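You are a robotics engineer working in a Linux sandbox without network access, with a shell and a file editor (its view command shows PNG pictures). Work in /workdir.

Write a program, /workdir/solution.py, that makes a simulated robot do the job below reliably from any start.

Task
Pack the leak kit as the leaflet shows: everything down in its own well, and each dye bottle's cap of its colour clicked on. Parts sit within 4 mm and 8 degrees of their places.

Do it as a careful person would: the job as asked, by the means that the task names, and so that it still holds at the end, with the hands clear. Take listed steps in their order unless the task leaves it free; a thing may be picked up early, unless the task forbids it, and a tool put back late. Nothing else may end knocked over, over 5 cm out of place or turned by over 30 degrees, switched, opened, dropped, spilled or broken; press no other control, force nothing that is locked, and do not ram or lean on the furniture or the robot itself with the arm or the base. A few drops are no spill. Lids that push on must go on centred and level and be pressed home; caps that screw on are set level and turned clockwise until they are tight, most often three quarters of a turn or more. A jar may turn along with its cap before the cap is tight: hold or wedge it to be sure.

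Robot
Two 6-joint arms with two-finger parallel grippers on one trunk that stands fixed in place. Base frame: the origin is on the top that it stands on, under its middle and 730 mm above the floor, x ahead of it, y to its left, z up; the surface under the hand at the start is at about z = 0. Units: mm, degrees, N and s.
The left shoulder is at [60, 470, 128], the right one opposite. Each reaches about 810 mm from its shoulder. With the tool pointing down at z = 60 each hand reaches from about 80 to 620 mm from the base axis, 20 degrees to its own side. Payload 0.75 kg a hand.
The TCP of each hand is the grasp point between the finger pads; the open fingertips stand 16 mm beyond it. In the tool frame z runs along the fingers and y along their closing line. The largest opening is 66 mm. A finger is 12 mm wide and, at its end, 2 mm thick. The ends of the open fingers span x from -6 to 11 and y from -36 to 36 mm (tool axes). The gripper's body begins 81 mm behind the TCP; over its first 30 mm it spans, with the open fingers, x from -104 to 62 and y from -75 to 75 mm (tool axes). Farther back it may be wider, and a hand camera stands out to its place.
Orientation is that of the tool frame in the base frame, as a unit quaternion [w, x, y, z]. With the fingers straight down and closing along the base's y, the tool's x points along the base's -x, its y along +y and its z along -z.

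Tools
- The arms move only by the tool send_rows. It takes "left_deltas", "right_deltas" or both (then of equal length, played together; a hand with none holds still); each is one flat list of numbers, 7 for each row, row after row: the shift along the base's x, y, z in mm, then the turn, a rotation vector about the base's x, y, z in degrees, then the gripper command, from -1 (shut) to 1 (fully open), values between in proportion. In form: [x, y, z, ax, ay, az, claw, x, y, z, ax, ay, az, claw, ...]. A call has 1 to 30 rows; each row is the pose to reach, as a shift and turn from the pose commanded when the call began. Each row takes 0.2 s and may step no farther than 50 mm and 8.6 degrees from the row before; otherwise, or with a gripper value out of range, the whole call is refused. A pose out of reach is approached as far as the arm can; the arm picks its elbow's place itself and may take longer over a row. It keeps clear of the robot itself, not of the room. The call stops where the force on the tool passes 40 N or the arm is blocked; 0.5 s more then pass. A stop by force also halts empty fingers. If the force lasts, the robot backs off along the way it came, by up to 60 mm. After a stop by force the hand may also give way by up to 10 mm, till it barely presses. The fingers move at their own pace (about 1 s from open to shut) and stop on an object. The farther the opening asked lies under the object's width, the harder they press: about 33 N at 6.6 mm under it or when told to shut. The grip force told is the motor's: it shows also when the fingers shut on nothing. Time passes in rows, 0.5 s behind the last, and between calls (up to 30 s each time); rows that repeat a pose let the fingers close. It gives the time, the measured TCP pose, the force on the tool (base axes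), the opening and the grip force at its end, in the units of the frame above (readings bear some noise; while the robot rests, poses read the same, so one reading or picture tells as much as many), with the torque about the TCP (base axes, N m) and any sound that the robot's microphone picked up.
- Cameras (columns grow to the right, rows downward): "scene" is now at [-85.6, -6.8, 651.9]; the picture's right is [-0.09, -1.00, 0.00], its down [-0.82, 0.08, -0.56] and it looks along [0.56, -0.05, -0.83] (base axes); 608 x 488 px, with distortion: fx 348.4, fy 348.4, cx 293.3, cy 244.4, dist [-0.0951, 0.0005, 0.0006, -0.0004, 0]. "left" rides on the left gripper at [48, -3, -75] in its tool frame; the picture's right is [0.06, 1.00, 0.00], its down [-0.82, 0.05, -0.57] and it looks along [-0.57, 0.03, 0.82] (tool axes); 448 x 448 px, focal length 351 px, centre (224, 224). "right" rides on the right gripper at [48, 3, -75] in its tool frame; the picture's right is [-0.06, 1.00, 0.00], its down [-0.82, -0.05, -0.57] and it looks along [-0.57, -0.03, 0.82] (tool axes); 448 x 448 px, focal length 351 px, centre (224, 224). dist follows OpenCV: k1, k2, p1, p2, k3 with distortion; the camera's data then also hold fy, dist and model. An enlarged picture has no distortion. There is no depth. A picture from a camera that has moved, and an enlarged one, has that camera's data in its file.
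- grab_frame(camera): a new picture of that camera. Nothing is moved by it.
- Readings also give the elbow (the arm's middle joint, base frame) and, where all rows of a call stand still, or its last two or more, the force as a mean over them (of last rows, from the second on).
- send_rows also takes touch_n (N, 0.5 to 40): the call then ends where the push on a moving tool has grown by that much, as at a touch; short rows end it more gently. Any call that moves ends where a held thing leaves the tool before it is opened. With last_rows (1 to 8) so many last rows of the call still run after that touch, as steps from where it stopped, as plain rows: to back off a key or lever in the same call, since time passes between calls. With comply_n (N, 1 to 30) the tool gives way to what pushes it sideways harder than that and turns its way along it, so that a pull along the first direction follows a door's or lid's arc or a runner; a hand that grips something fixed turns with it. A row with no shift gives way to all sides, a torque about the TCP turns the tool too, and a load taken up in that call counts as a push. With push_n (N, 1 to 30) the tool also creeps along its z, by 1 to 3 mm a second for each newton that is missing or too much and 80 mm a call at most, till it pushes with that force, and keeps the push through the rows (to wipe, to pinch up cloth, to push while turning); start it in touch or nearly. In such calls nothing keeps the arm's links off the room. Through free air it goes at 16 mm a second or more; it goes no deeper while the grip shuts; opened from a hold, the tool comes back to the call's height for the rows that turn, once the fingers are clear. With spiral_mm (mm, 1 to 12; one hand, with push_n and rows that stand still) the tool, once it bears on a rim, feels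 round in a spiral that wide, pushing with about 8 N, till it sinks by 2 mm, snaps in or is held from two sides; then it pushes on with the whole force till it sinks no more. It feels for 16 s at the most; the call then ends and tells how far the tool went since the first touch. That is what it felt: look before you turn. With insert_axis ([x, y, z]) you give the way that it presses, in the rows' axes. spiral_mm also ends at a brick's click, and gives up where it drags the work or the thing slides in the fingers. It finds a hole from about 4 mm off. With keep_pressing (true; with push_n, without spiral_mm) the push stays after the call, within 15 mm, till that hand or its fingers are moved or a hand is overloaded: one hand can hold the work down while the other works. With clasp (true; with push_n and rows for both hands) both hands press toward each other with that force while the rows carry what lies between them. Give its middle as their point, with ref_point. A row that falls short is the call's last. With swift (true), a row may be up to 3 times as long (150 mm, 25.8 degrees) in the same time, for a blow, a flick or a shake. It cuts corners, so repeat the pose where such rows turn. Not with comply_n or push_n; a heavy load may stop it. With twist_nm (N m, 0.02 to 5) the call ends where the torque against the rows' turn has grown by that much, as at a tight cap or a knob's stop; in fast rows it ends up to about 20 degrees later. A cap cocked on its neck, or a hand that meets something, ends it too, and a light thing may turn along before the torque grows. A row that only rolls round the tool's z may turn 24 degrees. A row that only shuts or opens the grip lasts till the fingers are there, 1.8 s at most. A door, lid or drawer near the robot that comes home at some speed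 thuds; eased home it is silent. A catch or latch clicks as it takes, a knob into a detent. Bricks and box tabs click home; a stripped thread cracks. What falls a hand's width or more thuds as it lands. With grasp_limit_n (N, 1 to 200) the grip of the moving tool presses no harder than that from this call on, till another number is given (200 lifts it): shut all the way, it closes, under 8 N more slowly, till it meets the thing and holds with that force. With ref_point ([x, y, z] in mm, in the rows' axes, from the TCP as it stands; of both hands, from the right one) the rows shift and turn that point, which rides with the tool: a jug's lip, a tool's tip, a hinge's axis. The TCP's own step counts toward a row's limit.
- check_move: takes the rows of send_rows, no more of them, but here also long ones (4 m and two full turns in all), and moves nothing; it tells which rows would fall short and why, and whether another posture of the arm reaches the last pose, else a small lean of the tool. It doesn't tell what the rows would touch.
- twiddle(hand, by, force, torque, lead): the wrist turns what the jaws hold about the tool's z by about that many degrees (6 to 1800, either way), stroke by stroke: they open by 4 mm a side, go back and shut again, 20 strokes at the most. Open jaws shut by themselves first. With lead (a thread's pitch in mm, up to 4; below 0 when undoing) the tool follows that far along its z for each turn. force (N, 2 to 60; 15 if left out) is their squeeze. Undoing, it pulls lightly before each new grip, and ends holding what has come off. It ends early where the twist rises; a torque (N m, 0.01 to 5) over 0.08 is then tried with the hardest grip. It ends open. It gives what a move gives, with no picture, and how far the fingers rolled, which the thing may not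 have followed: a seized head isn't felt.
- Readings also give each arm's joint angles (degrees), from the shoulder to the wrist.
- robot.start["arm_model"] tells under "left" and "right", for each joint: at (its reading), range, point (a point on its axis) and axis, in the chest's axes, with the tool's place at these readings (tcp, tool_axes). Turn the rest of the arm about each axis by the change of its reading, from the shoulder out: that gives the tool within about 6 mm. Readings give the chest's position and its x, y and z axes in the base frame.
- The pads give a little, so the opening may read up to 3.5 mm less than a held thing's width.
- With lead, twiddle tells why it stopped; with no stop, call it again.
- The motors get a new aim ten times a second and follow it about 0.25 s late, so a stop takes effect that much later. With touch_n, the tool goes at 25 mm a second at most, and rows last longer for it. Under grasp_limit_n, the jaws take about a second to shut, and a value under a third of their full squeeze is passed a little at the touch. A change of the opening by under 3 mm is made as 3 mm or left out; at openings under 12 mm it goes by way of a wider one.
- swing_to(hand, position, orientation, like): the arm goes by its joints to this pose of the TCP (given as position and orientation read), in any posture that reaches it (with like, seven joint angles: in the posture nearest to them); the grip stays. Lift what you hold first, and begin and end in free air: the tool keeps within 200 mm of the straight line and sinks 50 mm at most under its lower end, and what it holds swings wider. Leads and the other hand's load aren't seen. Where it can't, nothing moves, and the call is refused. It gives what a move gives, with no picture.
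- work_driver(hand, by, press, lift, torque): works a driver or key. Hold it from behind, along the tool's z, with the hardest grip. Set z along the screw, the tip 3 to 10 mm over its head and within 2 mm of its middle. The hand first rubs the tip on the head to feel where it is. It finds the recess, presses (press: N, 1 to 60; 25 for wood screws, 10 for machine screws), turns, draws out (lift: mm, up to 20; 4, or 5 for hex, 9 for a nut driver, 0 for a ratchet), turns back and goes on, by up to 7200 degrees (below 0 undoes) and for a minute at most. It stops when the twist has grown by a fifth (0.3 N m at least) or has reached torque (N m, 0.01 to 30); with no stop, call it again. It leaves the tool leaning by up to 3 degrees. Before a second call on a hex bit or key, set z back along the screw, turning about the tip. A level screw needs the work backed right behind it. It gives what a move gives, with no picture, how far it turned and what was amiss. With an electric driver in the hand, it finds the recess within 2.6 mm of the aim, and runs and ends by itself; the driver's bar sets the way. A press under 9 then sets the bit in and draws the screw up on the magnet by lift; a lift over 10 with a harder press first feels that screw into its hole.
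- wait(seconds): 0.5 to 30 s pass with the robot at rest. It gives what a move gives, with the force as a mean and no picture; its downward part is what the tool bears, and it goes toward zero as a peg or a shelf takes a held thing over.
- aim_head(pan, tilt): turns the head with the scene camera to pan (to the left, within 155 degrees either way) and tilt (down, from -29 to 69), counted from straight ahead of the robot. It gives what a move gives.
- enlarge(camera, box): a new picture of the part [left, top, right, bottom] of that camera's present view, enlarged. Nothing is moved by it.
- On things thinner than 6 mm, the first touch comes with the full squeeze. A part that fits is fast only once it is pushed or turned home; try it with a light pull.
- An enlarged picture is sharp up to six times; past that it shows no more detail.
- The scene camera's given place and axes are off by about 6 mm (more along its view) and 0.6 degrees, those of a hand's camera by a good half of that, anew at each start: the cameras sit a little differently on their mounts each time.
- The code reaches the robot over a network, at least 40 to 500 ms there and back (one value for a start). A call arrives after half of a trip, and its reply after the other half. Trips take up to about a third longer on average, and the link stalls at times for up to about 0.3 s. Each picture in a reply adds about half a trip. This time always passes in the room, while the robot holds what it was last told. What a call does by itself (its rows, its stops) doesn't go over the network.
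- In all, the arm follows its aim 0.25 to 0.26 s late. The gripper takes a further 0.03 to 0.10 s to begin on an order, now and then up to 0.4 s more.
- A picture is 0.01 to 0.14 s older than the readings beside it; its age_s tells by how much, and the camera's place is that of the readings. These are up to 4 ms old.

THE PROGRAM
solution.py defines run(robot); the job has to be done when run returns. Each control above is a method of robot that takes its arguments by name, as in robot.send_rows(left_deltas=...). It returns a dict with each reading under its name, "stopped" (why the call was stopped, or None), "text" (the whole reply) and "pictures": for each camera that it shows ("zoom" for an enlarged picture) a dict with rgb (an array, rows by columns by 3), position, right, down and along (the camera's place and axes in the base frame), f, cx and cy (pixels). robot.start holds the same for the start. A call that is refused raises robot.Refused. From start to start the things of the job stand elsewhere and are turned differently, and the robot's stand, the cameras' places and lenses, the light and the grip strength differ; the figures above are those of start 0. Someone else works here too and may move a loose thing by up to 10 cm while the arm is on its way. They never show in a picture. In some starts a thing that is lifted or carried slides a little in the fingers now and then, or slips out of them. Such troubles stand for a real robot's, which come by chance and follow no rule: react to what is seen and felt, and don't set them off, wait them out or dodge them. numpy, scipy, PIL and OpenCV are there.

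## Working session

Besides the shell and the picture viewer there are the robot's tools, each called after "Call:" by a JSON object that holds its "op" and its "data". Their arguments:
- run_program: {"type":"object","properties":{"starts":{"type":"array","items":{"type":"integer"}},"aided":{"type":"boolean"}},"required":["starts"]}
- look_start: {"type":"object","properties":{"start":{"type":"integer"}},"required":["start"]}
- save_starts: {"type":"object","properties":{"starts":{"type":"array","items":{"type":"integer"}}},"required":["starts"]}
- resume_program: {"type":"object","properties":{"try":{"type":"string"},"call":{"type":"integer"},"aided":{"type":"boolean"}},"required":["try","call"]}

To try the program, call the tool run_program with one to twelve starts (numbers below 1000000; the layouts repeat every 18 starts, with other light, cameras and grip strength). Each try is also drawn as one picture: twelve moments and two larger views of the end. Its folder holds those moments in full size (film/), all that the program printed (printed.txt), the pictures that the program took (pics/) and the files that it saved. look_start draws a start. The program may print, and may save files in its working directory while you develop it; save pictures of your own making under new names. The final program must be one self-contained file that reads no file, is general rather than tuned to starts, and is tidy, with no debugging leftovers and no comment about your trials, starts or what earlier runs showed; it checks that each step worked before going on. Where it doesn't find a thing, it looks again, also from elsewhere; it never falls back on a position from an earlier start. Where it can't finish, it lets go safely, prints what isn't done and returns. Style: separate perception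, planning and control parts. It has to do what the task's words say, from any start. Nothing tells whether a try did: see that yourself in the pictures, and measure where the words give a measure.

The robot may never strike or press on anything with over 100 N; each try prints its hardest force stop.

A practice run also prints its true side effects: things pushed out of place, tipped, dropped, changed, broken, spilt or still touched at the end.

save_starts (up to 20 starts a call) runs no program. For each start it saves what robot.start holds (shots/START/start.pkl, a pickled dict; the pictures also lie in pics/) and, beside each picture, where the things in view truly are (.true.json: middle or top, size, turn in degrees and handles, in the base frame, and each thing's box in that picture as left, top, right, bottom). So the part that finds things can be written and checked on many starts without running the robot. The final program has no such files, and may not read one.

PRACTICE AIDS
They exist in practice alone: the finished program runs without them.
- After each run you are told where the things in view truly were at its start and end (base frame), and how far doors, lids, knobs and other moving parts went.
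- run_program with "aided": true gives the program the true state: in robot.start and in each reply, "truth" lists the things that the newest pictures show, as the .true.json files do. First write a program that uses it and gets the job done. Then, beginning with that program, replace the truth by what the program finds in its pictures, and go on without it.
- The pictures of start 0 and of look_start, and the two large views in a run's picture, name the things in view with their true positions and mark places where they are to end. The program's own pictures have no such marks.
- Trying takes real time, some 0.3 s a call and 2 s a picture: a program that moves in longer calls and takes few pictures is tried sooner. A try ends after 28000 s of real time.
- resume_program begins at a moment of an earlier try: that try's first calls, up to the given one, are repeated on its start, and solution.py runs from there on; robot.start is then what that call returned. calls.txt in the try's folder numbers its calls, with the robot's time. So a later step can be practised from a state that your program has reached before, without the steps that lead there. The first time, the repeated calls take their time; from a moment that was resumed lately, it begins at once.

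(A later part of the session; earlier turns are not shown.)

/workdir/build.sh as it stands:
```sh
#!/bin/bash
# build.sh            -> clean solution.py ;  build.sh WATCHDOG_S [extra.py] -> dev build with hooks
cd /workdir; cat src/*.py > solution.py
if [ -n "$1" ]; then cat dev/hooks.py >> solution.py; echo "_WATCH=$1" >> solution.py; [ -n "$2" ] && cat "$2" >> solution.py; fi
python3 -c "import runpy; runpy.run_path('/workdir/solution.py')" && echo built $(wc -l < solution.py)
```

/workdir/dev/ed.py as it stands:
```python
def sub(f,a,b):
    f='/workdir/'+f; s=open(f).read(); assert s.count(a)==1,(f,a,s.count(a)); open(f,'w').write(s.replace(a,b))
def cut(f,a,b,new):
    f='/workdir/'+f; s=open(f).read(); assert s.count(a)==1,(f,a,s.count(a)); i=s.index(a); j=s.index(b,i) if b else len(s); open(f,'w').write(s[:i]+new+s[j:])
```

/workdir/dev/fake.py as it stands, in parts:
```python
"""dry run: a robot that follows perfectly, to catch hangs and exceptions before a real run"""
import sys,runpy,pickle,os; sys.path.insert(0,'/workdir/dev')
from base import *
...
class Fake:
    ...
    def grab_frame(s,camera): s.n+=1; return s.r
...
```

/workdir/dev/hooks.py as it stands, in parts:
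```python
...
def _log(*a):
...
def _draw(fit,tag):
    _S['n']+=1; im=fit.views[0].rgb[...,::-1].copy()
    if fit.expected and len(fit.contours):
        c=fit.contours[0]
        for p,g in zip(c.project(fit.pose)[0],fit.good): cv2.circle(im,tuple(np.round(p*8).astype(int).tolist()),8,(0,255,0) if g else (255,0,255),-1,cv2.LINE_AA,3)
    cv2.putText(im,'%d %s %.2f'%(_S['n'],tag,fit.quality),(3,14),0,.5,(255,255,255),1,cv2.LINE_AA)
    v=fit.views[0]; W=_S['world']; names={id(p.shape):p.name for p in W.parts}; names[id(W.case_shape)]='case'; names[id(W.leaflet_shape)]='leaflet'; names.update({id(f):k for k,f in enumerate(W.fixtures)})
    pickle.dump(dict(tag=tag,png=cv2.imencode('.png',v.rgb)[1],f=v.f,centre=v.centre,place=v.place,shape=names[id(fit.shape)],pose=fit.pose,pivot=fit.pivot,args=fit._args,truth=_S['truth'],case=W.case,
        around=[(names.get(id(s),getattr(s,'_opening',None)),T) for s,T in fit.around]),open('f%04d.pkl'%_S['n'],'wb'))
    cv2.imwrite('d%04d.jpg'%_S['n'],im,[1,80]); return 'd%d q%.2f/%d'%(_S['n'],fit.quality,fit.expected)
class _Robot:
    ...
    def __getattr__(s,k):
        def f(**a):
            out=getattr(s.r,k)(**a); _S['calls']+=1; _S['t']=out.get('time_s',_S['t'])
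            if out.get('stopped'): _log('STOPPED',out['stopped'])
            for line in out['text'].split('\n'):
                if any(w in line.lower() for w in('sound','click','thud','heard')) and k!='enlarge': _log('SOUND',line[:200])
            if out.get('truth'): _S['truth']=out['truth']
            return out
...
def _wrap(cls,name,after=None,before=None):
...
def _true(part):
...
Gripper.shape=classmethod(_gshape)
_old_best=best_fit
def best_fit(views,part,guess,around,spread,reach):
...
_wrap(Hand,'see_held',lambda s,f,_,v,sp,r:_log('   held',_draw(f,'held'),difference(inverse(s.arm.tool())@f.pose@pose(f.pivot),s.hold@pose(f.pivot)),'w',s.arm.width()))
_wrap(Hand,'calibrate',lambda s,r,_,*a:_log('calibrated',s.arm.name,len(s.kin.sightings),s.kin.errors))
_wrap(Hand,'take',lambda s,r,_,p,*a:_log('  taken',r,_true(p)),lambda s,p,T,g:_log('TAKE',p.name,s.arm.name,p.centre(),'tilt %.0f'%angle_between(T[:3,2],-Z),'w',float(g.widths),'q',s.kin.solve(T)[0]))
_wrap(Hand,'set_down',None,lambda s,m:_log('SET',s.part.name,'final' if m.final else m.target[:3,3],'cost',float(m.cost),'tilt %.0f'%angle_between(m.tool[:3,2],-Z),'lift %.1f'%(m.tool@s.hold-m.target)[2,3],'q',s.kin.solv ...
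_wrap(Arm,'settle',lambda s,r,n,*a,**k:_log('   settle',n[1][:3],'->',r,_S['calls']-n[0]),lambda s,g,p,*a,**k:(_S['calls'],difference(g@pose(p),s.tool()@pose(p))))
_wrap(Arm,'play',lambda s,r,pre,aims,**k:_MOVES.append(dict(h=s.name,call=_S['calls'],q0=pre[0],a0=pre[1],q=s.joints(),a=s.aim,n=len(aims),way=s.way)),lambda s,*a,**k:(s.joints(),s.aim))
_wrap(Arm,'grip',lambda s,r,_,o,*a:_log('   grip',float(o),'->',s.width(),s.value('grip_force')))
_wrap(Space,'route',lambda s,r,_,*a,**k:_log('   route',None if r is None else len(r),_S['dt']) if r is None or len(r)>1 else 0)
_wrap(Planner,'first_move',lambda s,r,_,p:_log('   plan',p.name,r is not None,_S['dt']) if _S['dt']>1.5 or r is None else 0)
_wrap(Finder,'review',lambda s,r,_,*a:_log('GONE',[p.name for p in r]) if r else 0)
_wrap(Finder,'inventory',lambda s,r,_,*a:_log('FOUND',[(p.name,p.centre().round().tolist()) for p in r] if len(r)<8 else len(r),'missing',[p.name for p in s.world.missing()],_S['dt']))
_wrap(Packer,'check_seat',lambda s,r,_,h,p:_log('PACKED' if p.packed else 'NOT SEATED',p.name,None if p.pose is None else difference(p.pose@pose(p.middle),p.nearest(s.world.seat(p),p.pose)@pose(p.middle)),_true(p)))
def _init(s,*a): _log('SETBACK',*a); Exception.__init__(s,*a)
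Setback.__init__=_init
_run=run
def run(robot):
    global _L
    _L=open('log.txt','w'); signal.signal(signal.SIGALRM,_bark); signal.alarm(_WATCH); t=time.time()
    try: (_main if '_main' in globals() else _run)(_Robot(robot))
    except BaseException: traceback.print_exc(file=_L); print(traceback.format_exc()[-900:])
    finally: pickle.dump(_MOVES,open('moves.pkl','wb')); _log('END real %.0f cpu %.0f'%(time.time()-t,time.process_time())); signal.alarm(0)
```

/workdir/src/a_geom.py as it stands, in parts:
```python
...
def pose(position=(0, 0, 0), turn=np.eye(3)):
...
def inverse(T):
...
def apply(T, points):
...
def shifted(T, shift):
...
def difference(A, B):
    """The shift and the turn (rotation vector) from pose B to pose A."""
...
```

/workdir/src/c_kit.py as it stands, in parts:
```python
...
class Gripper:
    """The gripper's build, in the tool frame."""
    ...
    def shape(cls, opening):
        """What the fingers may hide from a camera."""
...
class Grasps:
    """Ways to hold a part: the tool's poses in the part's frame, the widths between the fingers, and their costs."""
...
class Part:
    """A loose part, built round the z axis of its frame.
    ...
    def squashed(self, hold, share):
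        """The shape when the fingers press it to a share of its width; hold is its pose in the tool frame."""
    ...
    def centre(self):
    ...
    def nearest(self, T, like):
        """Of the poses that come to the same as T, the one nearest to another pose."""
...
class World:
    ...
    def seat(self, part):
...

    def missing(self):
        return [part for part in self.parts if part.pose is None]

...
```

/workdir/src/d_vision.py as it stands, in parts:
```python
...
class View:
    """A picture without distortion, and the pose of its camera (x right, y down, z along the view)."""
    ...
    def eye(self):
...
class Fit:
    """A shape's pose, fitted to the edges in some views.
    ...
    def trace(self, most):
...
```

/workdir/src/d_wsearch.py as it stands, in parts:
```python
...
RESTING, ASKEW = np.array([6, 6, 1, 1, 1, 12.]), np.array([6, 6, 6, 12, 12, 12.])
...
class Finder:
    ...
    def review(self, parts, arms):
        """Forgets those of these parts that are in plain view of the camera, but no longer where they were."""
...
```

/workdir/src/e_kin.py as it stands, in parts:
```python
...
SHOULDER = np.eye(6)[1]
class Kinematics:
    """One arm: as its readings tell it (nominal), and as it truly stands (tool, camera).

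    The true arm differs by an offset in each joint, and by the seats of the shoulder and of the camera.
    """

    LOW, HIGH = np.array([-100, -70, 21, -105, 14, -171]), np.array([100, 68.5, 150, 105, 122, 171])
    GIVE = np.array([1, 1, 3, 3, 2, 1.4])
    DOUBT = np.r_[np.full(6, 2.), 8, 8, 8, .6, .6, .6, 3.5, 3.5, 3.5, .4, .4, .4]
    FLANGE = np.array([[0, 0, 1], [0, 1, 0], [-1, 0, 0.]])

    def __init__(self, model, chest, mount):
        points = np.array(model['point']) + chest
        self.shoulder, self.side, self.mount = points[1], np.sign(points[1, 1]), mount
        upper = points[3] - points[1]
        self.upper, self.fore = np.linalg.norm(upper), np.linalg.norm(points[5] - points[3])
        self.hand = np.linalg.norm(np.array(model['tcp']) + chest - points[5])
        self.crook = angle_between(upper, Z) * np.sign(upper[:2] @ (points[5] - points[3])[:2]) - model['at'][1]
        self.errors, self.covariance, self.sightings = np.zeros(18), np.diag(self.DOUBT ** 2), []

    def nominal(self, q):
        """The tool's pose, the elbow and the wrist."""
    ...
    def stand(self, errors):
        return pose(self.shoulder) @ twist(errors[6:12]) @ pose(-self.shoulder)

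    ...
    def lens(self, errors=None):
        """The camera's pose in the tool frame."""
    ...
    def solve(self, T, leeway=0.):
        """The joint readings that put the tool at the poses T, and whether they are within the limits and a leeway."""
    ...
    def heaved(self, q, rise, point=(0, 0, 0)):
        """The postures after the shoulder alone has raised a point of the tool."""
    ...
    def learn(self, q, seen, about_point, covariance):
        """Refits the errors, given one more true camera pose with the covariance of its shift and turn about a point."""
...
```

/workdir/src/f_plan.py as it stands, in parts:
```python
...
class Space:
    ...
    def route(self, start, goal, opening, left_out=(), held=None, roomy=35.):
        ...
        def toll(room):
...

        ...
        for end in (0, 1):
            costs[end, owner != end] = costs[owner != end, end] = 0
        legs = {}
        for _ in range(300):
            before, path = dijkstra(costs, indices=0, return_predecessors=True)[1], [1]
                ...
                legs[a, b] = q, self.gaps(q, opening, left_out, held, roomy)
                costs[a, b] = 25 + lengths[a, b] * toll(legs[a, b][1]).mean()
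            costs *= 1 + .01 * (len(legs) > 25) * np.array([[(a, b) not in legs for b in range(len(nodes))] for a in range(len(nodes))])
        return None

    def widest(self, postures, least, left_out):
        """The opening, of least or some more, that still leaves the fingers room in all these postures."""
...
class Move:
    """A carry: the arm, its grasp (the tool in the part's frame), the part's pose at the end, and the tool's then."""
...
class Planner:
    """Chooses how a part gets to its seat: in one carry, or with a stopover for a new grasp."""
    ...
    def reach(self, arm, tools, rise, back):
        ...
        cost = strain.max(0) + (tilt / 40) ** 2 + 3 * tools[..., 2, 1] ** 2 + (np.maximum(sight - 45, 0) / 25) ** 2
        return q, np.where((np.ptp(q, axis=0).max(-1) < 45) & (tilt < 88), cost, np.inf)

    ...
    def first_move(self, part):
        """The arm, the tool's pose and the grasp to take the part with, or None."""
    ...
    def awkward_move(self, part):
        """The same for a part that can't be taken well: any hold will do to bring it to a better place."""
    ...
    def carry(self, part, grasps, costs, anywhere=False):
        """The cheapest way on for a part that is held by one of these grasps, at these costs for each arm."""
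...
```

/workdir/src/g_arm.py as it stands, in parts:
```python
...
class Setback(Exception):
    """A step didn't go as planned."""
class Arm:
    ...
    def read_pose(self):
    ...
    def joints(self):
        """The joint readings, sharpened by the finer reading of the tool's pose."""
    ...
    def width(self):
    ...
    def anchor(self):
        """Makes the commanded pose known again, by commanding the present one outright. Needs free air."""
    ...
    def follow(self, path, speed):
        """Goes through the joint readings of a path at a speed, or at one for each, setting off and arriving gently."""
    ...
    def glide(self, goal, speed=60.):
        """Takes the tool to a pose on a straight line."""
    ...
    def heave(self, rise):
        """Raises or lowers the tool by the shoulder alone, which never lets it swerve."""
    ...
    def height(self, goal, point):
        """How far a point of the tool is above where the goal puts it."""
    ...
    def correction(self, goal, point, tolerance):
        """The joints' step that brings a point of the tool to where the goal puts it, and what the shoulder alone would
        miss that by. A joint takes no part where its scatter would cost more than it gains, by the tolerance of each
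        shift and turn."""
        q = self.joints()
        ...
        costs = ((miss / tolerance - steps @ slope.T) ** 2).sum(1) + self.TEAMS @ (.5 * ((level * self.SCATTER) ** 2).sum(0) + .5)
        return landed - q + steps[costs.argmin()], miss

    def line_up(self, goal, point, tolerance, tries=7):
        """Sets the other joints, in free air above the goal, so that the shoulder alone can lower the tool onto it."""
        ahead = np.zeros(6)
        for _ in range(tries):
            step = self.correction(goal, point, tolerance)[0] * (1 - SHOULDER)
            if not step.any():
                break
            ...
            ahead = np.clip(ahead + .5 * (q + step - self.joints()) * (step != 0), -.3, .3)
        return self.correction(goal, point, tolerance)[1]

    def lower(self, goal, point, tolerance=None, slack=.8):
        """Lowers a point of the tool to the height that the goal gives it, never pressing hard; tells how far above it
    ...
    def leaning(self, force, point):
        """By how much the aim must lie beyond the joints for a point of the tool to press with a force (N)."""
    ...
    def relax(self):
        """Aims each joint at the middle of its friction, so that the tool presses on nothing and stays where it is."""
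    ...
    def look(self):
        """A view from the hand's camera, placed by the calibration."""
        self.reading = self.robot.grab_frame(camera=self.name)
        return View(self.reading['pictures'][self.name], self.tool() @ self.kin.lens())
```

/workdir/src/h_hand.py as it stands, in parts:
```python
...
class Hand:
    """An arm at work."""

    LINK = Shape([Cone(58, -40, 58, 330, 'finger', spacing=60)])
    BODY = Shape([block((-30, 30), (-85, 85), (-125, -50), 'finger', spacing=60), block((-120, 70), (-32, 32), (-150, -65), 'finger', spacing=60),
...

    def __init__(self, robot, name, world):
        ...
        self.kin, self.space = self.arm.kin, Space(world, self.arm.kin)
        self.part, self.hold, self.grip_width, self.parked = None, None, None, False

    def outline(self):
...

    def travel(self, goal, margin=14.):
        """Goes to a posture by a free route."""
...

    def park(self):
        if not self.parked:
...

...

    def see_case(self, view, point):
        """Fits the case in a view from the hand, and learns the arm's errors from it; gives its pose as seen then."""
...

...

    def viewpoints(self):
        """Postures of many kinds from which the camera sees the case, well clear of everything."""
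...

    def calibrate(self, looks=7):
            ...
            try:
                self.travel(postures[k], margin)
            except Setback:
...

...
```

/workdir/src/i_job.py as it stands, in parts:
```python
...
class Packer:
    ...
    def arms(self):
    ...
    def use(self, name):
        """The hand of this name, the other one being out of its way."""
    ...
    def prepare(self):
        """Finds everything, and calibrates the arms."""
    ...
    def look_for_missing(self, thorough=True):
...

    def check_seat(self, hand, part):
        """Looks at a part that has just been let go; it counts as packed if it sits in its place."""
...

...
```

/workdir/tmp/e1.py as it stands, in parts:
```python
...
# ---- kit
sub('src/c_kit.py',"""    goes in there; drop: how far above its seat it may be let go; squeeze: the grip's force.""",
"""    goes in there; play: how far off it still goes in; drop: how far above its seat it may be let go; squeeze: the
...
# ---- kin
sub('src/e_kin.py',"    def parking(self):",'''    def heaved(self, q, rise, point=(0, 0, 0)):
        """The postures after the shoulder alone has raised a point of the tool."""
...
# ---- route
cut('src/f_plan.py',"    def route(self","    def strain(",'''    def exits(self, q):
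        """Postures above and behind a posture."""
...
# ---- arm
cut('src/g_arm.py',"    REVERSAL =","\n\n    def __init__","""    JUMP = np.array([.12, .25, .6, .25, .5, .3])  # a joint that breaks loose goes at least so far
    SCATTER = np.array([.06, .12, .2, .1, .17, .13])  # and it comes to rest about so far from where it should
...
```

```bash
cd /workdir/dev; cat > /workdir/tmp/e2.py <<'EOF'
import sys; sys.path.insert(0,'/workdir/dev')
from ed import *
sub('src/f_plan.py',"        legs = {}\n","        legs, guessed = {}, np.ones(costs.shape, bool)\n")
cut('src/f_plan.py',"                costs[a, b] = 25 + lengths[a, b] * toll","        return None\n\n    def widest","""                costs[a, b], guessed[a, b] = 25 + lengths[a, b] * toll(legs[a, b][1]).mean(), False
            costs[guessed] *= 1.02
""")
sub('src/f_plan.py',"(tilt < 88), cost","(tilt < 88) & (np.abs(tools[..., 2, 1]) < .45), cost")
sub('src/e_kin.py',"""    The true arm differs by an offset in each joint, and by the seats of the shoulder and of the camera.
""","""    The true arm differs by an offset in each joint, and by the seats of the shoulder and of the camera. What is
    still wrong at the place where the hand works is taken up by fix.
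""")
sub('src/e_kin.py',"np.diag(self.DOUBT ** 2), []\n","np.diag(self.DOUBT ** 2), []\n        self.fix = np.eye(4)\n")
sub('src/e_kin.py',"return pose(self.shoulder) @ twist","return self.fix @ pose(self.shoulder) @ twist")
sub('src/g_arm.py','''can lower the tool onto it."""
        ahead = np.zeros(6)''','''can lower the tool onto it.
        Tells whether anything had to move."""
        ahead, start = np.zeros(6), self.reading''')
sub('src/g_arm.py',"        return self.correction(goal, point, tolerance)[1]\n","        return self.reading is not start\n")
sub('src/g_arm.py',"""puts it, and what the shoulder alone would
        miss that by. A joint takes no part where its scatter would cost more than it gains, by the tolerance of each
        shift and turn.""","""puts it. A joint takes no part where
        its scatter would cost more than it gains, by the tolerance of each shift and turn.""")
sub('src/g_arm.py',"steps[costs.argmin()], miss\n","steps[costs.argmin()]\n")
sub('src/g_arm.py',"tolerance)[0] * (1 - SHOULDER)","tolerance) * (1 - SHOULDER)")
sub('src/g_arm.py',"step = self.correction(goal, point, tolerance)[0]\n","step = self.correction(goal, point, tolerance)\n")
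sub('src/h_hand.py',"        self.part, self.hold, self.grip_width, self.parked = None, None, None, False\n",
"        self.part, self.hold, self.span, self.origin, self.parked = None, None, None, None, False\n")
sub('src/h_hand.py','''    """An arm at work."""

''','''    """An arm at work; hold is the held part's pose in the tool frame, span its width there, origin where it lay."""

    HOVER = 9.
    OFFSETS = np.array([[0, 0, 0], [0, 0, 0], [.6, .6, 0], [-.6, -.6, 0], [.6, -.6, 0], [-.6, .6, 0]])
''')
cut('src/h_hand.py',"    def travel(","    def park(",'''    def travel(self, goal, roomy=35.):
        """Goes to a posture by a free route, the slower the less room there is."""
        arm, self.parked, self.kin.fix = self.arm, False, np.eye(4)
        held, left_out = ((self.part, self.hold), [self.part.shape]) if self.part else (None, [])
        route = self.space.route(arm.joints(), goal, max(arm.width(), arm.opening), left_out, held, roomy)
        if route is None:
            raise Setback('no free route')
        arm.follow(route[0], np.clip(25 + 6 * route[1], 40, 150 if self.part else 210))
        if np.linalg.norm(difference(arm.tool(), self.kin.tool(goal))[:3]) > 14:
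            arm.adrift = True
            raise Setback('the arm did not arrive')

''')
cut('src/h_hand.py',"    def see_case(","    def viewpoints(",'''    def see_case(self, view, point, doubt):
        """Fits the case in a view from the hand, given the covariance of how wrong it may be seen at a point."""
        world = self.world
        reach = np.clip(2 * np.sqrt(np.trace(doubt[:3, :3])) + 4 * np.sqrt(np.trace(doubt[3:, 3:])), 4, 45)
        pivot, around = apply(inverse(world.case), [point])[0], self.around(world.case_shape)
        fit = Fit([view], world.case_shape, world.case, around, doubt, reach, pivot)
        if reach > 12:
            around = [(shape, fit.pose @ inverse(world.case) @ T) for shape, T in around[:-1]] + around[-1:]
            fit = Fit([view], world.case_shape, fit.pose, around, 2 * doubt, 8, pivot)
        return fit

    def register(self, point):
        """Takes a view, and sets the arm's pose right by the case as it shows round a point."""
        view, doubt = self.arm.look(), 2 * self.kin.doubt(self.arm.joints(), point)
        for more in (0, np.diag([7, 7, 1, .3, .3, 1.5]) ** 2):
            fit = self.see_case(view, point, doubt + more)
            if fit.quality > .55 and fit.count > 60:
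                fix = self.world.case @ inverse(fit.pose)
                view.place, self.kin.fix = fix @ view.place, fix @ self.kin.fix
                break
        return view

''')
cut('src/h_hand.py',"                self.travel(postures[k], margin)",None,'''                self.travel(postures[k], margin + 19)
            except Setback:
                self.recover()
                continue
            view, q = self.arm.look(), self.arm.joints()
            fit = self.see_case(view, spots[k], 2 * self.kin.doubt(q, spots[k]))
            if fit.quality > .65:
                self.kin.learn(q, self.world.case @ inverse(fit.pose) @ view.place, spots[k], np.linalg.inv(fit.information))
        return len(self.kin.sightings) >= 3

    def see(self, part, view, reach):
        """Fits a loose part in a view from the hand, and tells whether it is there; if not, its place is forgotten."""
        around = self.around(part.shape)
        fit = best_fit(view, part, part.pose, around, [4, 4, 1.5, 1.5, 1.5, 8], reach)
        if fit.quality < .7:
            askew = best_fit(view, part, part.pose, around, 1.3 * ASKEW, 2 * reach)
            fit = askew if askew.merit > fit.merit + .06 * fit.expected + 3 else fit
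        part.pose = fit.pose if fit.quality > .45 else None
        return part.pose is not None

    def see_held(self, view, spread, reach):
        """Fits the held part, also as it would look if it had given way as far as the fingers have closed."""
        part, tool = self.part, self.arm.tool()
        axes, pivot = np.kron(np.eye(2), tool[:3, :3]), apply(inverse(self.hold), [Gripper.TIP - 4 * Z])[0]
        share = (self.arm.width() + .4 + .04 * part.squeeze) / self.span
        shapes = [part.shape] + [part.squashed(self.hold, share)] * int(.55 < share < .95)
        return max((Fit([view], shape, tool @ self.hold, self.around(part.shape), axes @ np.diag(np.square(spread)) @ axes.T,
                        reach, pivot) for shape in shapes), key=lambda fit: fit.merit)

    def check_hold(self, view):
        """Makes sure that the part is still in the fingers, and finds how it sits there now."""
        if self.arm.width() < 3:
            raise Setback('the fingers are empty')
        fit = self.see_held(view, [2, .6, 2, 1.5, 5, 1.5], 4)
        if fit.quality < .65:
            wide = self.see_held(view, [7, 1, 7, 8, 18, 10], 14)
            fit = wide if wide.merit > fit.merit + .06 * fit.expected + 3 else fit
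        if fit.quality > .3:
            self.hold = inverse(self.arm.tool()) @ fit.pose
        self.part.pose = self.arm.tool() @ self.hold

    def take(self, part, tool, grasp):
        """Goes to a part and lifts it. Gives up where the part turns out to lie otherwise than planned for."""
        arm, grip, planned = self.arm, inverse(part.pose) @ tool, tool
        path = self.kin.solve(np.array([tool @ pose(-Planner.BACK * Z), tool @ pose(-22 * Z), shifted(tool, self.HOVER * Z), tool]))[0]
        arm.opening = self.space.widest(path, grasp.openings, [part.shape])
        self.travel(path[0])
        for reach in (7, 3):
            before = part.pose
            if not self.see(part, arm.look(), reach):
                raise Setback('it is not where it was')
            part.pose = part.nearest(part.pose, before)
            tool = part.pose @ grip
            change = difference(tool, planned)
            if np.linalg.norm(change[:3]) > 7 or np.linalg.norm(change[3:]) > 12:
                return False
            arm.glide(tool @ pose(-22 * Z) if reach > 3 else self.kin.tool(self.kin.heaved(self.kin.solve(tool)[0], self.HOVER)))
        arm.line_up(tool, Gripper.TIP, np.array([.8, .8, .8, 1.5, 1.5, 1.5]), 4)
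        if arm.lower(tool, Gripper.TIP) > 2.5:
            raise Setback('the fingers are blocked')
        arm.grip(0, part.squeeze)
        if abs(arm.width() - grasp.widths) > 9:
            arm.grip(grasp.openings)
            raise Setback('the fingers did not close on it')
        self.part, self.span, self.origin, self.hold = part, float(grasp.widths), part.pose, inverse(arm.tool()) @ part.pose
        self.hold[1, 3] = inverse(grip)[1, 3]
        arm.heave(16)
        self.check_hold(arm.look())
        return True

    def held_grasp(self):
        return Grasps(inverse(self.hold)[None], np.array([self.span]), np.zeros(1))

    def let_go(self):
        """Opens the fingers as far as there is room, and draws them back."""
        arm, q = self.arm, self.arm.joints()
        arm.relax()
        arm.grip(self.space.widest(np.array([q, self.kin.heaved(q, 10)]), self.held_grasp().releases[0], [self.part.shape]))
        self.part = None
        arm.heave(10)
        arm.glide(arm.tool() @ pose(-25 * Z))

    def set_down(self, move):
        """Brings the held part over its target, lines it up by sight, lowers it and lets go. Gives up where the part
        has shifted in the fingers too far for this move."""
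        arm, part, planned = self.arm, self.part, self.hold
        end = move.tool @ planned
        lift = (end - move.target)[2, 3]
        depth, play = max(part.depth * move.final - lift, 0), part.play if move.final else 3.5
        tolerance = np.array([play / 3, play / 3, .5, 1.2, 1.2, min(1.5, np.degrees(play / 3 / part.shape.reach))])
        self.travel(self.kin.heaved(self.kin.solve(shifted(move.tool, depth * Z))[0], self.HOVER))
        for offset in self.OFFSETS:
            for _ in range(3):
                view = self.register(end[:3, 3])
                self.check_hold(view)
                if part.bottle and move.final:
                    end = self.see_bottle(view)
                tool, foot = shifted(part.nearest(end, part.pose), play * offset) @ inverse(self.hold), self.hold[:3, 3]
                change = difference(tool, move.tool)
                if np.linalg.norm(change[:3]) > 6 or np.linalg.norm(change[3:]) > 8:
                    return False
                entry = shifted(tool, max(depth - 1.5, 0) * Z)
                if not arm.line_up(entry, foot, tolerance):
                    break
            if self.insert(tool, foot, depth, tolerance) and (not (part.bottle and move.final) or self.press_home()):
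                part.pose = shifted(part.nearest(end, part.pose), -lift * Z)
                self.let_go()
                return True
            arm.heave(max(self.HOVER - arm.height(entry, foot), 3))
        raise Setback('it does not go in')

    def insert(self, tool, foot, depth, tolerance):
        """Lowers the held part in stages, and tells whether it got down."""
        arm, part = self.arm, self.part
        goal, first = (tool @ self.hold)[2, 3], max(depth - 5, 0)
        for stage, level in enumerate(np.linspace(first, 0, int(np.ceil(first / 8)) + 1)):
            if arm.lower(shifted(tool, level * Z), foot, tolerance + .5 if stage else None, 2 if level else .8) > (2.5 if level or not part.bottle else 6):
                return False
        self.check_hold(arm.look())
        return part.pose[2, 3] - goal < (6 if part.bottle else 2.5)

    def see_bottle(self, view):
        """Fits the bottle that the held cap is for, and gives the cap's seat on it."""
        bottle = self.part.bottle
        fit = Fit([view], bottle.shape, bottle.pose, self.around(bottle.shape), [.8, .8, .3, .3, .3, .1], 3)
        if fit.quality > .5:
            bottle.pose = fit.pose
        return self.world.seat(self.part)

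    def press_home(self):
        """Presses the held cap down, ever harder, till it clicks."""
        arm, light = self.arm, self.arm.aim
        for force in (5, 10, 16, 22, 28):
            if 'click' in arm.play([light + arm.leaning(-force * Z, self.hold[:3, 3])] * 2):
                break
        arm.play([light] * 2)
        return True

    def put_back(self):
        """Sets the held part down where it was taken from."""
        return self.set_down(Move(0, target=self.origin, tool=self.origin @ inverse(self.hold)))

    def recover(self):
        """After a setback: lifts the hand a little, and forgets the place of a part that has left it."""
        arm = self.arm
        if arm.adrift:
            arm.heave(12)
            arm.anchor()
        if self.part and arm.width() < 3:
            self.part.pose, self.part = None, None
''')
cut('src/i_job.py',"    def check_seat(",None,'''    def fetch(self, part):
        """Takes a part up, and gives the hand that holds it."""
        self.finder.review([other for other in self.world.parts if other.pose is not None and not other.packed], self.arms())
        if self.world.missing():
            self.look_for_missing()
        for _ in range(3):
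            if part.pose is None:
                raise Setback('it is not found')
            first = self.planner.first_move(part) or self.planner.awkward_move(part)
            if first is None:
                raise Setback('no hand can take it')
            hand = self.use(first[0])
            if hand.take(part, *first[1:]):
                return hand
        raise Setback('its pose is in doubt')

    def deliver(self, hand):
        """Carries the held part to its seat or to a stopover, and looks how it lies there."""
        part, costs = hand.part, {hand.arm.name: np.zeros(1)}
        for _ in range(4):
            move = self.planner.carry(part, hand.held_grasp(), costs)
            if move.arm is None:
                move = self.planner.carry(part, hand.held_grasp(), costs, True)
            if hand.put_back() if move.arm is None else hand.set_down(move):
                part.packed = hand.see(part, hand.register(part.centre()), 4) and self.world.seated(part)
                return
        raise Setback('it keeps shifting in the fingers')

    def holder(self):
        return next((hand for hand in self.hands.values() if hand.part), None)

    def pack(self, part):
        for _ in range(6):
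            if part.packed:
                return
            try:
                self.deliver(self.holder() or self.fetch(part))
            except Setback as setback:
                print(f'{part.name}: {setback}')
                for hand in self.hands.values():
                    hand.recover()


def run(robot):
    packer = Packer(robot)
    if packer.prepare():
        for part in packer.world.parts:
            packer.pack(part)
    for hand in packer.hands.values():
        hand.park()
    print('not packed:', [part.name for part in packer.world.parts if not part.packed])
''')
sub('src/c_kit.py',"    def missing(self):",'''    def offset(self, part):
        """The shift of a part's middle from its seat, and its turn."""
        return difference(part.pose @ pose(part.middle), part.nearest(self.seat(part), part.pose) @ pose(part.middle))

    def seated(self, part):
        offset = self.offset(part)
        return np.linalg.norm(offset[:2]) < 3 and offset[2] < 2 and np.linalg.norm(offset[3:]) < 6

    def missing(self):''')
# ---- hooks
cut('dev/hooks.py',"_old_best=best_fit","_wrap(Hand,'calibrate'",'''_sq=Part.squashed
def _squashed(s,hold,share): r=_sq(s,hold,share); r._name=s.name; r._squash=(hold,share); return r
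Part.squashed=_squashed
_old_best=best_fit
def best_fit(view,part,guess,around,spread,reach):
    f=_old_best(view,part,guess,around,spread,reach); _log('   fit',part.name,_draw(f,part.name),difference(f.pose@pose(part.middle),part.nearest(guess,f.pose)@pose(part.middle))); return f
_wrap(Hand,'see_case',lambda s,f,_,v,p,d:_log('   case',_draw(f,'case'),difference(f.pose@pose(f.pivot),s.world.case@pose(f.pivot))))
_wrap(Hand,'see_held',lambda s,f,_,v,sp,r:_log('   held',_draw(f,'held'),difference(inverse(s.arm.tool())@f.pose@pose(f.pivot),s.hold@pose(f.pivot)),'w',s.arm.width(),'sq' if hasattr(f.shape,'_squash') else ''))
def _miss(s,g,p): return difference(g@pose(p),s.kin.tool(s.kin.heaved(s.joints(),-s.height(g,p),p))@pose(p))
_wrap(Arm,'line_up',lambda s,r,n,g,p,*a:_log('   line',n[1][[0,1,3,4,5]],'->',_miss(s,g,p)[[0,1,3,4,5]],'h%.0f'%s.height(g,p),_S['calls']-n[0]),lambda s,g,p,*a:(_S['calls'],_miss(s,g,p)))
_wrap(Arm,'lower',lambda s,r,n,g,p,*a:_log('   lower',difference(s.tool()@pose(p),g@pose(p)),_S['calls']-n),lambda s,*a:_S['calls'])
_wrap(Hand,'insert',lambda s,r,_,*a:0 if r else _log('BLOCKED',s.part.name))
''')
sub('dev/hooks.py',"shape=names[id(fit.shape)],","shape=names.get(id(fit.shape)) or fit.shape._name,squash=getattr(fit.shape,'_squash',None),")
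cut('dev/hooks.py',"_wrap(Arm,'settle'","_wrap(Arm,'play'","")
cut('dev/hooks.py',"_wrap(Space,'route'","_wrap(Planner","_wrap(Space,'route',lambda s,r,_,*a,**k:_log('   route',None if r is None else float(r[1].min()),_S['dt']) if r is None or r[1].min()<5 or _S['dt']>1.5 else 0)\n")
cut('dev/hooks.py',"_wrap(Packer,'check_seat'","def _init","_wrap(Packer,'deliver',lambda s,r,p,h:_log('PACKED' if p.packed else 'LEFT',p.name,None if p.pose is None else s.world.offset(p),_true(p)),lambda s,h:h.part)\n_wrap(Finder,'follow_case',lambda s,r,c,*a:_log('CASE MOVED',difference(s.world.case,c)) if c is not s.world.case else 0,lambda s,*a:s.world.case)\n")
sub('dev/hooks.py',"def _init(s,*a): _log('SETBACK',*a); Exception.__init__(s,*a)","""def _init(s,*a):
    _log('SETBACK',*a); Exception.__init__(s,*a); _S['set']=_S.get('set',0)+1
    if _S['set']>globals().get('_MOST',8): raise SystemExit('too many setbacks')""")
sub('dev/hooks.py',"print(traceback.format_exc()[-900:])","print(traceback.format_exc()[-400:])")
EOF
python3 /workdir/tmp/e2.py; cd /workdir; cat dev/fake.py; ./build.sh 1500
```

```text
"""dry run: a robot that follows perfectly, to catch hangs and exceptions before a real run"""
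import sys,runpy,pickle,os; sys.path.insert(0,'/workdir/dev')
from base import *
import json
class Fake:
    class Refused(Exception): pass
    def __init__(s,k):
        s.start=pickle.load(open(f'/workdir/shots/{k}/start.pkl','rb')); s.start['truth']=json.load(open(f'/workdir/shots/{k}/pics/000_scene.true.json'))['things']; s.r=dict(s.start); s.n=0
    def _set(s,h,p,R):
        q=ik(h,p,R,np.delete(np.array(s.r[h+'_joint angles']),2))
        if q is None: print('FAKE: unreachable',h,p); return
        s.r=dict(s.r); s.r[h+'_position']=list(p); s.r[h+'_orientation']=R2q(R); s.r[h+'_joint angles']=list(np.insert(q,2,0))
    def send_rows(s,**k):
        s.n+=1
        for h in SIDE:
            if h+'_deltas' in k:
                D=np.reshape(k[h+'_deltas'],(-1,7)); p,R=np.array(s.r[h+'_position']),q2R(s.r[h+'_orientation'])
                for row in D: s._set(h,p+row[:3],rv(row[3:6])@R)
        return s.r
    def swing_to(s,hand,position,orientation,like=None): s._set(hand,np.array(position),q2R(orientation)); return s.r
    def wait(s,seconds): return s.r
    def aim_head(s,pan,tilt): return s.r
    def grab_frame(s,camera): s.n+=1; return s.r
    def enlarge(s,camera,box): s.n+=1; return dict(s.r,pictures={'zoom':s.r['pictures'][camera]})
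os.chdir('/workdir/tmp'); f=Fake(int(sys.argv[1])); runpy.run_path('/workdir/solution.py')['run'](f); print('calls',f.n)
built 2095
```

Call:
{"op": "run_program", "data": {"starts": [7,10], "aided": true}}

```text
start 7: the program ran to its end; ended at 31 s after 29 calls; force stops 0; side effects: none; picture: runs/015_start7/film.png
truly, at the start (base frame, mm): widest drain bung middle [638.0, 416.0, 37.0], turned -55.0 degrees; wide drain bung middle [282.0, -174.0, 28.0], turned 146.0 degrees; narrow drain bung middle [309.0, 353.0, 37.0], turned 11.0 degrees; narrowest drain bung middle [595.0, -172.0, 37.0], turned 7.0 degrees; dye bottle middle [465.0, 386.0, 48.0], turned 21.0 degrees; dye bottle middle [364.0, -115.0, 48.0], turned 46.0 degrees; dye bottle middle [422.0, 281.0, 48.0], turned 124.0 degrees; sniffer bell middle [323.0, -294.0, 38.0], turned -24.0 degrees; pressure gauge middle [545.0, -312.0, 25.0], turned 175.0 degrees; smoke pellet pack middle [492.0, 471.0, 30.0], turned -6.0 degrees; purple torch middle [605.0, -60.0, 31.0], turned 90.0 degrees; long listening rod middle [605.0, 95.0, 26.0], turned 90.0 degrees; short listening rod middle [606.0, 250.0, 26.0], turned 90.0 degrees; bottle cap middle [638.0, -314.0, 22.0], turned 159.0 degrees; bottle cap middle [650.0, 347.0, 22.0], turned 119.0 degrees; bottle cap middle [391.0, -301.0, 22.0], turned -164.0 degrees
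truly, at the end (base frame, mm): wide drain bung middle [282.0, -174.0, 28.0], turned 146.0 degrees; narrow drain bung middle [309.0, 353.0, 37.0], turned 11.0 degrees; narrowest drain bung middle [595.0, -172.0, 37.0], turned 7.0 degrees; dye bottle middle [465.0, 386.0, 48.0], turned 21.0 degrees; dye bottle middle [364.0, -115.0, 48.0], turned 46.0 degrees; dye bottle middle [422.0, 281.0, 48.0], turned 124.0 degrees; sniffer bell middle [323.0, -294.0, 38.0], turned -24.0 degrees; pressure gauge middle [545.0, -312.0, 25.0], turned 175.0 degrees; smoke pellet pack middle [492.0, 471.0, 30.0], turned -6.0 degrees; purple torch middle [605.0, -60.0, 31.0], turned 90.0 degrees; long listening rod middle [605.0, 95.0, 26.0], turned 90.0 degrees; short listening rod middle [606.0, 250.0, 26.0], turned 90.0 degrees; bottle cap middle [638.0, -314.0, 22.0], turned 159.0 degrees; bottle cap middle [391.0, -301.0, 22.0], turned -164.0 degrees; leak kit case middle [433.0, 80.0, 29.0], turned 90.0 degrees; leak kit job board middle [485.0, 80.0, 16.0], turned 90.0 degrees

    return self.kin.tool(self.joints())
                         ~~~~~~~~~~~^^
  File "solution.py", line 1507, in joints
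    q = np.delete(np.array(self.value('joint angles')), 2)
                           ~~~~~~~~~~^^^^^^^^^^^^^^^^
  File "solution.py", line 1499, in value
    return self.reading[f'{self.name}_{key}']
           ~~~~~~~~~~~~^^^^^^^^^^^^^^^^^^^^^^
KeyError: 'left_joint angles'

start 10: the program ran to its end; ended at 26 s after 29 calls; force stops 0; side effects: none; picture: runs/015_start10/film.png
truly, at the start (base frame, mm): widest drain bung middle [549.0, 168.0, 37.0], turned -18.0 degrees; wide drain bung middle [365.0, -300.0, 37.0], turned 90.0 degrees; narrow drain bung middle [273.0, 210.0, 25.0], turned 40.0 degrees; narrowest drain bung middle [457.0, -343.0, 37.0], turned 171.0 degrees; dye bottle middle [345.0, 319.0, 48.0], turned 64.0 degrees; dye bottle middle [284.0, -322.0, 36.0], turned -119.0 degrees; dye bottle middle [331.0, 199.0, 48.0], turned 170.0 degrees; sniffer bell middle [624.0, -460.0, 38.0], turned -24.0 degrees; pressure gauge middle [476.0, -466.0, 25.0], turned -14.0 degrees; smoke pellet pack middle [607.0, 282.0, 30.0], turned 82.0 degrees; purple torch middle [605.0, -210.0, 31.0], turned 90.0 degrees; long listening rod middle [605.0, -55.0, 26.0], turned 90.0 degrees; short listening rod middle [605.0, 100.0, 26.0], turned 90.0 degrees; bottle cap middle [655.0, -134.0, 22.0], turned -106.0 degrees; bottle cap middle [507.0, 260.0, 22.0], turned 70.0 degrees; bottle cap middle [541.0, -258.0, 22.0], turned 94.0 degrees
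truly, at the end (base frame, mm): widest drain bung middle [549.0, 168.0, 37.0], turned -18.0 degrees; wide drain bung middle [365.0, -300.0, 37.0], turned 90.0 degrees; narrow drain bung middle [273.0, 210.0, 25.0], turned 40.0 degrees; narrowest drain bung middle [457.0, -343.0, 37.0], turned 171.0 degrees; dye bottle middle [345.0, 319.0, 48.0], turned 64.0 degrees; dye bottle middle [284.0, -322.0, 36.0], turned -119.0 degrees; dye bottle middle [331.0, 199.0, 48.0], turned 170.0 degrees; sniffer bell middle [624.0, -460.0, 38.0], turned -24.0 degrees; pressure gauge middle [476.0, -466.0, 25.0], turned -14.0 degrees; smoke pellet pack middle [607.0, 282.0, 30.0], turned 82.0 degrees; purple torch middle [605.0, -210.0, 31.0], turned 90.0 degrees; long listening rod middle [605.0, -55.0, 26.0], turned 90.0 degrees; short listening rod middle [605.0, 100.0, 26.0], turned 90.0 degrees; bottle cap middle [655.0, -134.0, 22.0], turned -106.0 degrees; bottle cap middle [507.0, 260.0, 22.0], turned 70.0 degrees; bottle cap middle [541.0, -258.0, 22.0], turned 94.0 degrees

    return self.kin.tool(self.joints())
                         ~~~~~~~~~~~^^
  File "solution.py", line 1507, in joints
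    q = np.delete(np.array(self.value('joint angles')), 2)
                           ~~~~~~~~~~^^^^^^^^^^^^^^^^
  File "solution.py", line 1499, in value
    return self.reading[f'{self.name}_{key}']
           ~~~~~~~~~~~~^^^^^^^^^^^^^^^^^^^^^^
KeyError: 'left_joint angles'
```

```bash
cd /workdir/dev; python3 - <<'EOF'
from ed import *
sub('src/g_arm.py',"""        self.reading = self.robot.grab_frame(camera=self.name)
        return View(self.reading['pictures'][self.name], self.tool() @ self.kin.lens())""","""        return View(self.robot.grab_frame(camera=self.name)['pictures'][self.name], self.tool() @ self.kin.lens())""")
sub('dev/hooks.py',"            if out.get('truth')","            if k=='grab_frame': _S['pic']=out['pictures'][a['camera']]\n            if out.get('truth')")
sub('dev/hooks.py',"def _miss(","""def _drift(s,*a):
    d=np.array(_S['pic']['position'])-(s.read_pose()@s.kin.mount)[:3,3]
    if np.abs(d).max()>.3: _log('DRIFT',d)
_wrap(Arm,'look',_drift)
def _miss(""")
EOF
cd ..; ./build.sh 1500
```

```text
built 2099
```

Call:
{"op": "run_program", "data": {"starts": [7,10], "aided": true}}

```text
start 7: the program ran to its end; ended at 1262 s after 942 calls; force stops 0; side effects: kit bung wide is still touched; kit bung wide does not stay where it was left; picture: runs/016_start7/film.png
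truly, at the start (base frame, mm): widest drain bung middle [638.0, 416.0, 37.0], turned -55.0 degrees; wide drain bung middle [282.0, -174.0, 28.0], turned 146.0 degrees; narrow drain bung middle [309.0, 353.0, 37.0], turned 11.0 degrees; narrowest drain bung middle [595.0, -172.0, 37.0], turned 7.0 degrees; dye bottle middle [465.0, 386.0, 48.0], turned 21.0 degrees; dye bottle middle [364.0, -115.0, 48.0], turned 46.0 degrees; dye bottle middle [422.0, 281.0, 48.0], turned 124.0 degrees; sniffer bell middle [323.0, -294.0, 38.0], turned -24.0 degrees; pressure gauge middle [545.0, -312.0, 25.0], turned 175.0 degrees; smoke pellet pack middle [492.0, 471.0, 30.0], turned -6.0 degrees; purple torch middle [605.0, -60.0, 31.0], turned 90.0 degrees; long listening rod middle [605.0, 95.0, 26.0], turned 90.0 degrees; short listening rod middle [606.0, 250.0, 26.0], turned 90.0 degrees; bottle cap middle [638.0, -314.0, 22.0], turned 159.0 degrees; bottle cap middle [650.0, 347.0, 22.0], turned 119.0 degrees; bottle cap middle [391.0, -301.0, 22.0], turned -164.0 degrees
truly, at the end (base frame, mm): widest drain bung middle [374.0, -36.0, 49.0], turned -90.0 degrees; wide drain bung middle [374.0, 32.0, 68.0], turned 84.0 degrees; narrow drain bung middle [309.0, 353.0, 37.0], turned 11.0 degrees; dye bottle middle [465.0, 386.0, 48.0], turned 21.0 degrees; dye bottle middle [364.0, -115.0, 48.0], turned 46.0 degrees; dye bottle middle [422.0, 281.0, 48.0], turned 124.0 degrees; sniffer bell middle [323.0, -294.0, 38.0], turned -24.0 degrees; smoke pellet pack middle [492.0, 471.0, 30.0], turned -6.0 degrees; long listening rod middle [606.0, 95.0, 26.0], turned 90.0 degrees; short listening rod middle [606.0, 250.0, 26.0], turned 90.0 degrees; bottle cap middle [637.0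, -316.0, 22.0], turned -110.0 degrees; bottle cap middle [648.0, 346.0, 22.0], turned -149.0 degrees; bottle cap middle [391.0, -303.0, 22.0], turned -74.0 degrees; leak kit case middle [433.0, 81.0, 29.0], turned 90.0 degrees; leak kit job board middle [485.0, 80.0, 16.0], turned 90.0 degrees; leaflet middle [185.0, 86.0, 133.0], turned 88.0 degrees
wide bung: it does not go in
wide bung: it does not go in
wide bung: it does not go in
wide bung: it does not go in
narrow bung: it does not go in
narrow bung: it does not go in
()
           ~~~~~~~~~~~~^^
    nap()
    ~~~^^
       ~~~~~~~~~~~~~^^^^^^^^^^^^^^^^^^^^
  File "solution.py", line 2020, in _bark
    def _bark(*a): raise SystemExit('watchdog')
                   ^^^^^^^^^^^^^^^^^^^^^^^^^^^^
SystemExit: watchdog

start 10: the program ran to its end; ended at 1111 s after 923 calls; force stops 0; side effects: kit bung narrowest is still touched; picture: runs/016_start10/film.png
truly, at the start (base frame, mm): widest drain bung middle [549.0, 168.0, 37.0], turned -18.0 degrees; wide drain bung middle [365.0, -300.0, 37.0], turned 90.0 degrees; narrow drain bung middle [273.0, 210.0, 25.0], turned 40.0 degrees; narrowest drain bung middle [457.0, -343.0, 37.0], turned 171.0 degrees; dye bottle middle [345.0, 319.0, 48.0], turned 64.0 degrees; dye bottle middle [284.0, -322.0, 36.0], turned -119.0 degrees; dye bottle middle [331.0, 199.0, 48.0], turned 170.0 degrees; sniffer bell middle [624.0, -460.0, 38.0], turned -24.0 degrees; pressure gauge middle [476.0, -466.0, 25.0], turned -14.0 degrees; smoke pellet pack middle [607.0, 282.0, 30.0], turned 82.0 degrees; purple torch middle [605.0, -210.0, 31.0], turned 90.0 degrees; long listening rod middle [605.0, -55.0, 26.0], turned 90.0 degrees; short listening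 rod middle [605.0, 100.0, 26.0], turned 90.0 degrees; bottle cap middle [655.0, -134.0, 22.0], turned -106.0 degrees; bottle cap middle [507.0, 260.0, 22.0], turned 70.0 degrees; bottle cap middle [541.0, -258.0, 22.0], turned 94.0 degrees
truly, at the end (base frame, mm): widest drain bung middle [380.0, -178.0, 51.0], turned -96.0 degrees; wide drain bung middle [384.0, -111.0, 55.0], turned 87.0 degrees; narrow drain bung middle [387.0, -56.0, 56.0], turned 85.0 degrees; narrowest drain bung middle [372.0, -17.0, 69.0], turned 88.0 degrees; dye bottle middle [345.0, 319.0, 48.0], turned 64.0 degrees; dye bottle middle [284.0, -322.0, 36.0], turned -119.0 degrees; dye bottle middle [331.0, 199.0, 48.0], turned 170.0 degrees; sniffer bell middle [624.0, -460.0, 38.0], turned -24.0 degrees; pressure gauge middle [476.0, -466.0, 25.0], turned -14.0 degrees; smoke pellet pack middle [607.0, 282.0, 30.0], turned 82.0 degrees; long listening rod middle [606.0, -55.0, 26.0], turned 90.0 degrees; short listening rod middle [606.0, 100.0, 26.0], turned 90.0 degrees; bottle cap middle [506.0, 261.0, 22.0], turned 163.0 degrees; bottle cap middle [539.0, -258.0, 22.0], turned -173.0 degrees; leak kit case middle [446.0, -64.0, 34.0], turned 87.0 degrees; leak kit job board middle [485.0, -69.0, 16.0], turned 90.0 degrees
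widest bung: it is not where it was
narrowest bung: it does not go in
narrowest bung: it does not go in
narrowest bung: it does not go in
narrowest bung: it does not go in
narrowest bung: it does not go in
narrowest bung: it does not go in
pack: it does not go in
()
           ~~~~~~~~~~~~^^
    nap()
    ~~~^^
       ~~~~~~~~~~~~~^^^^^^^^^^^^^^^^^^^^
  File "solution.py", line 2020, in _bark
    def _bark(*a): raise SystemExit('watchdog')
                   ^^^^^^^^^^^^^^^^^^^^^^^^^^^^
SystemExit: watchdog
```

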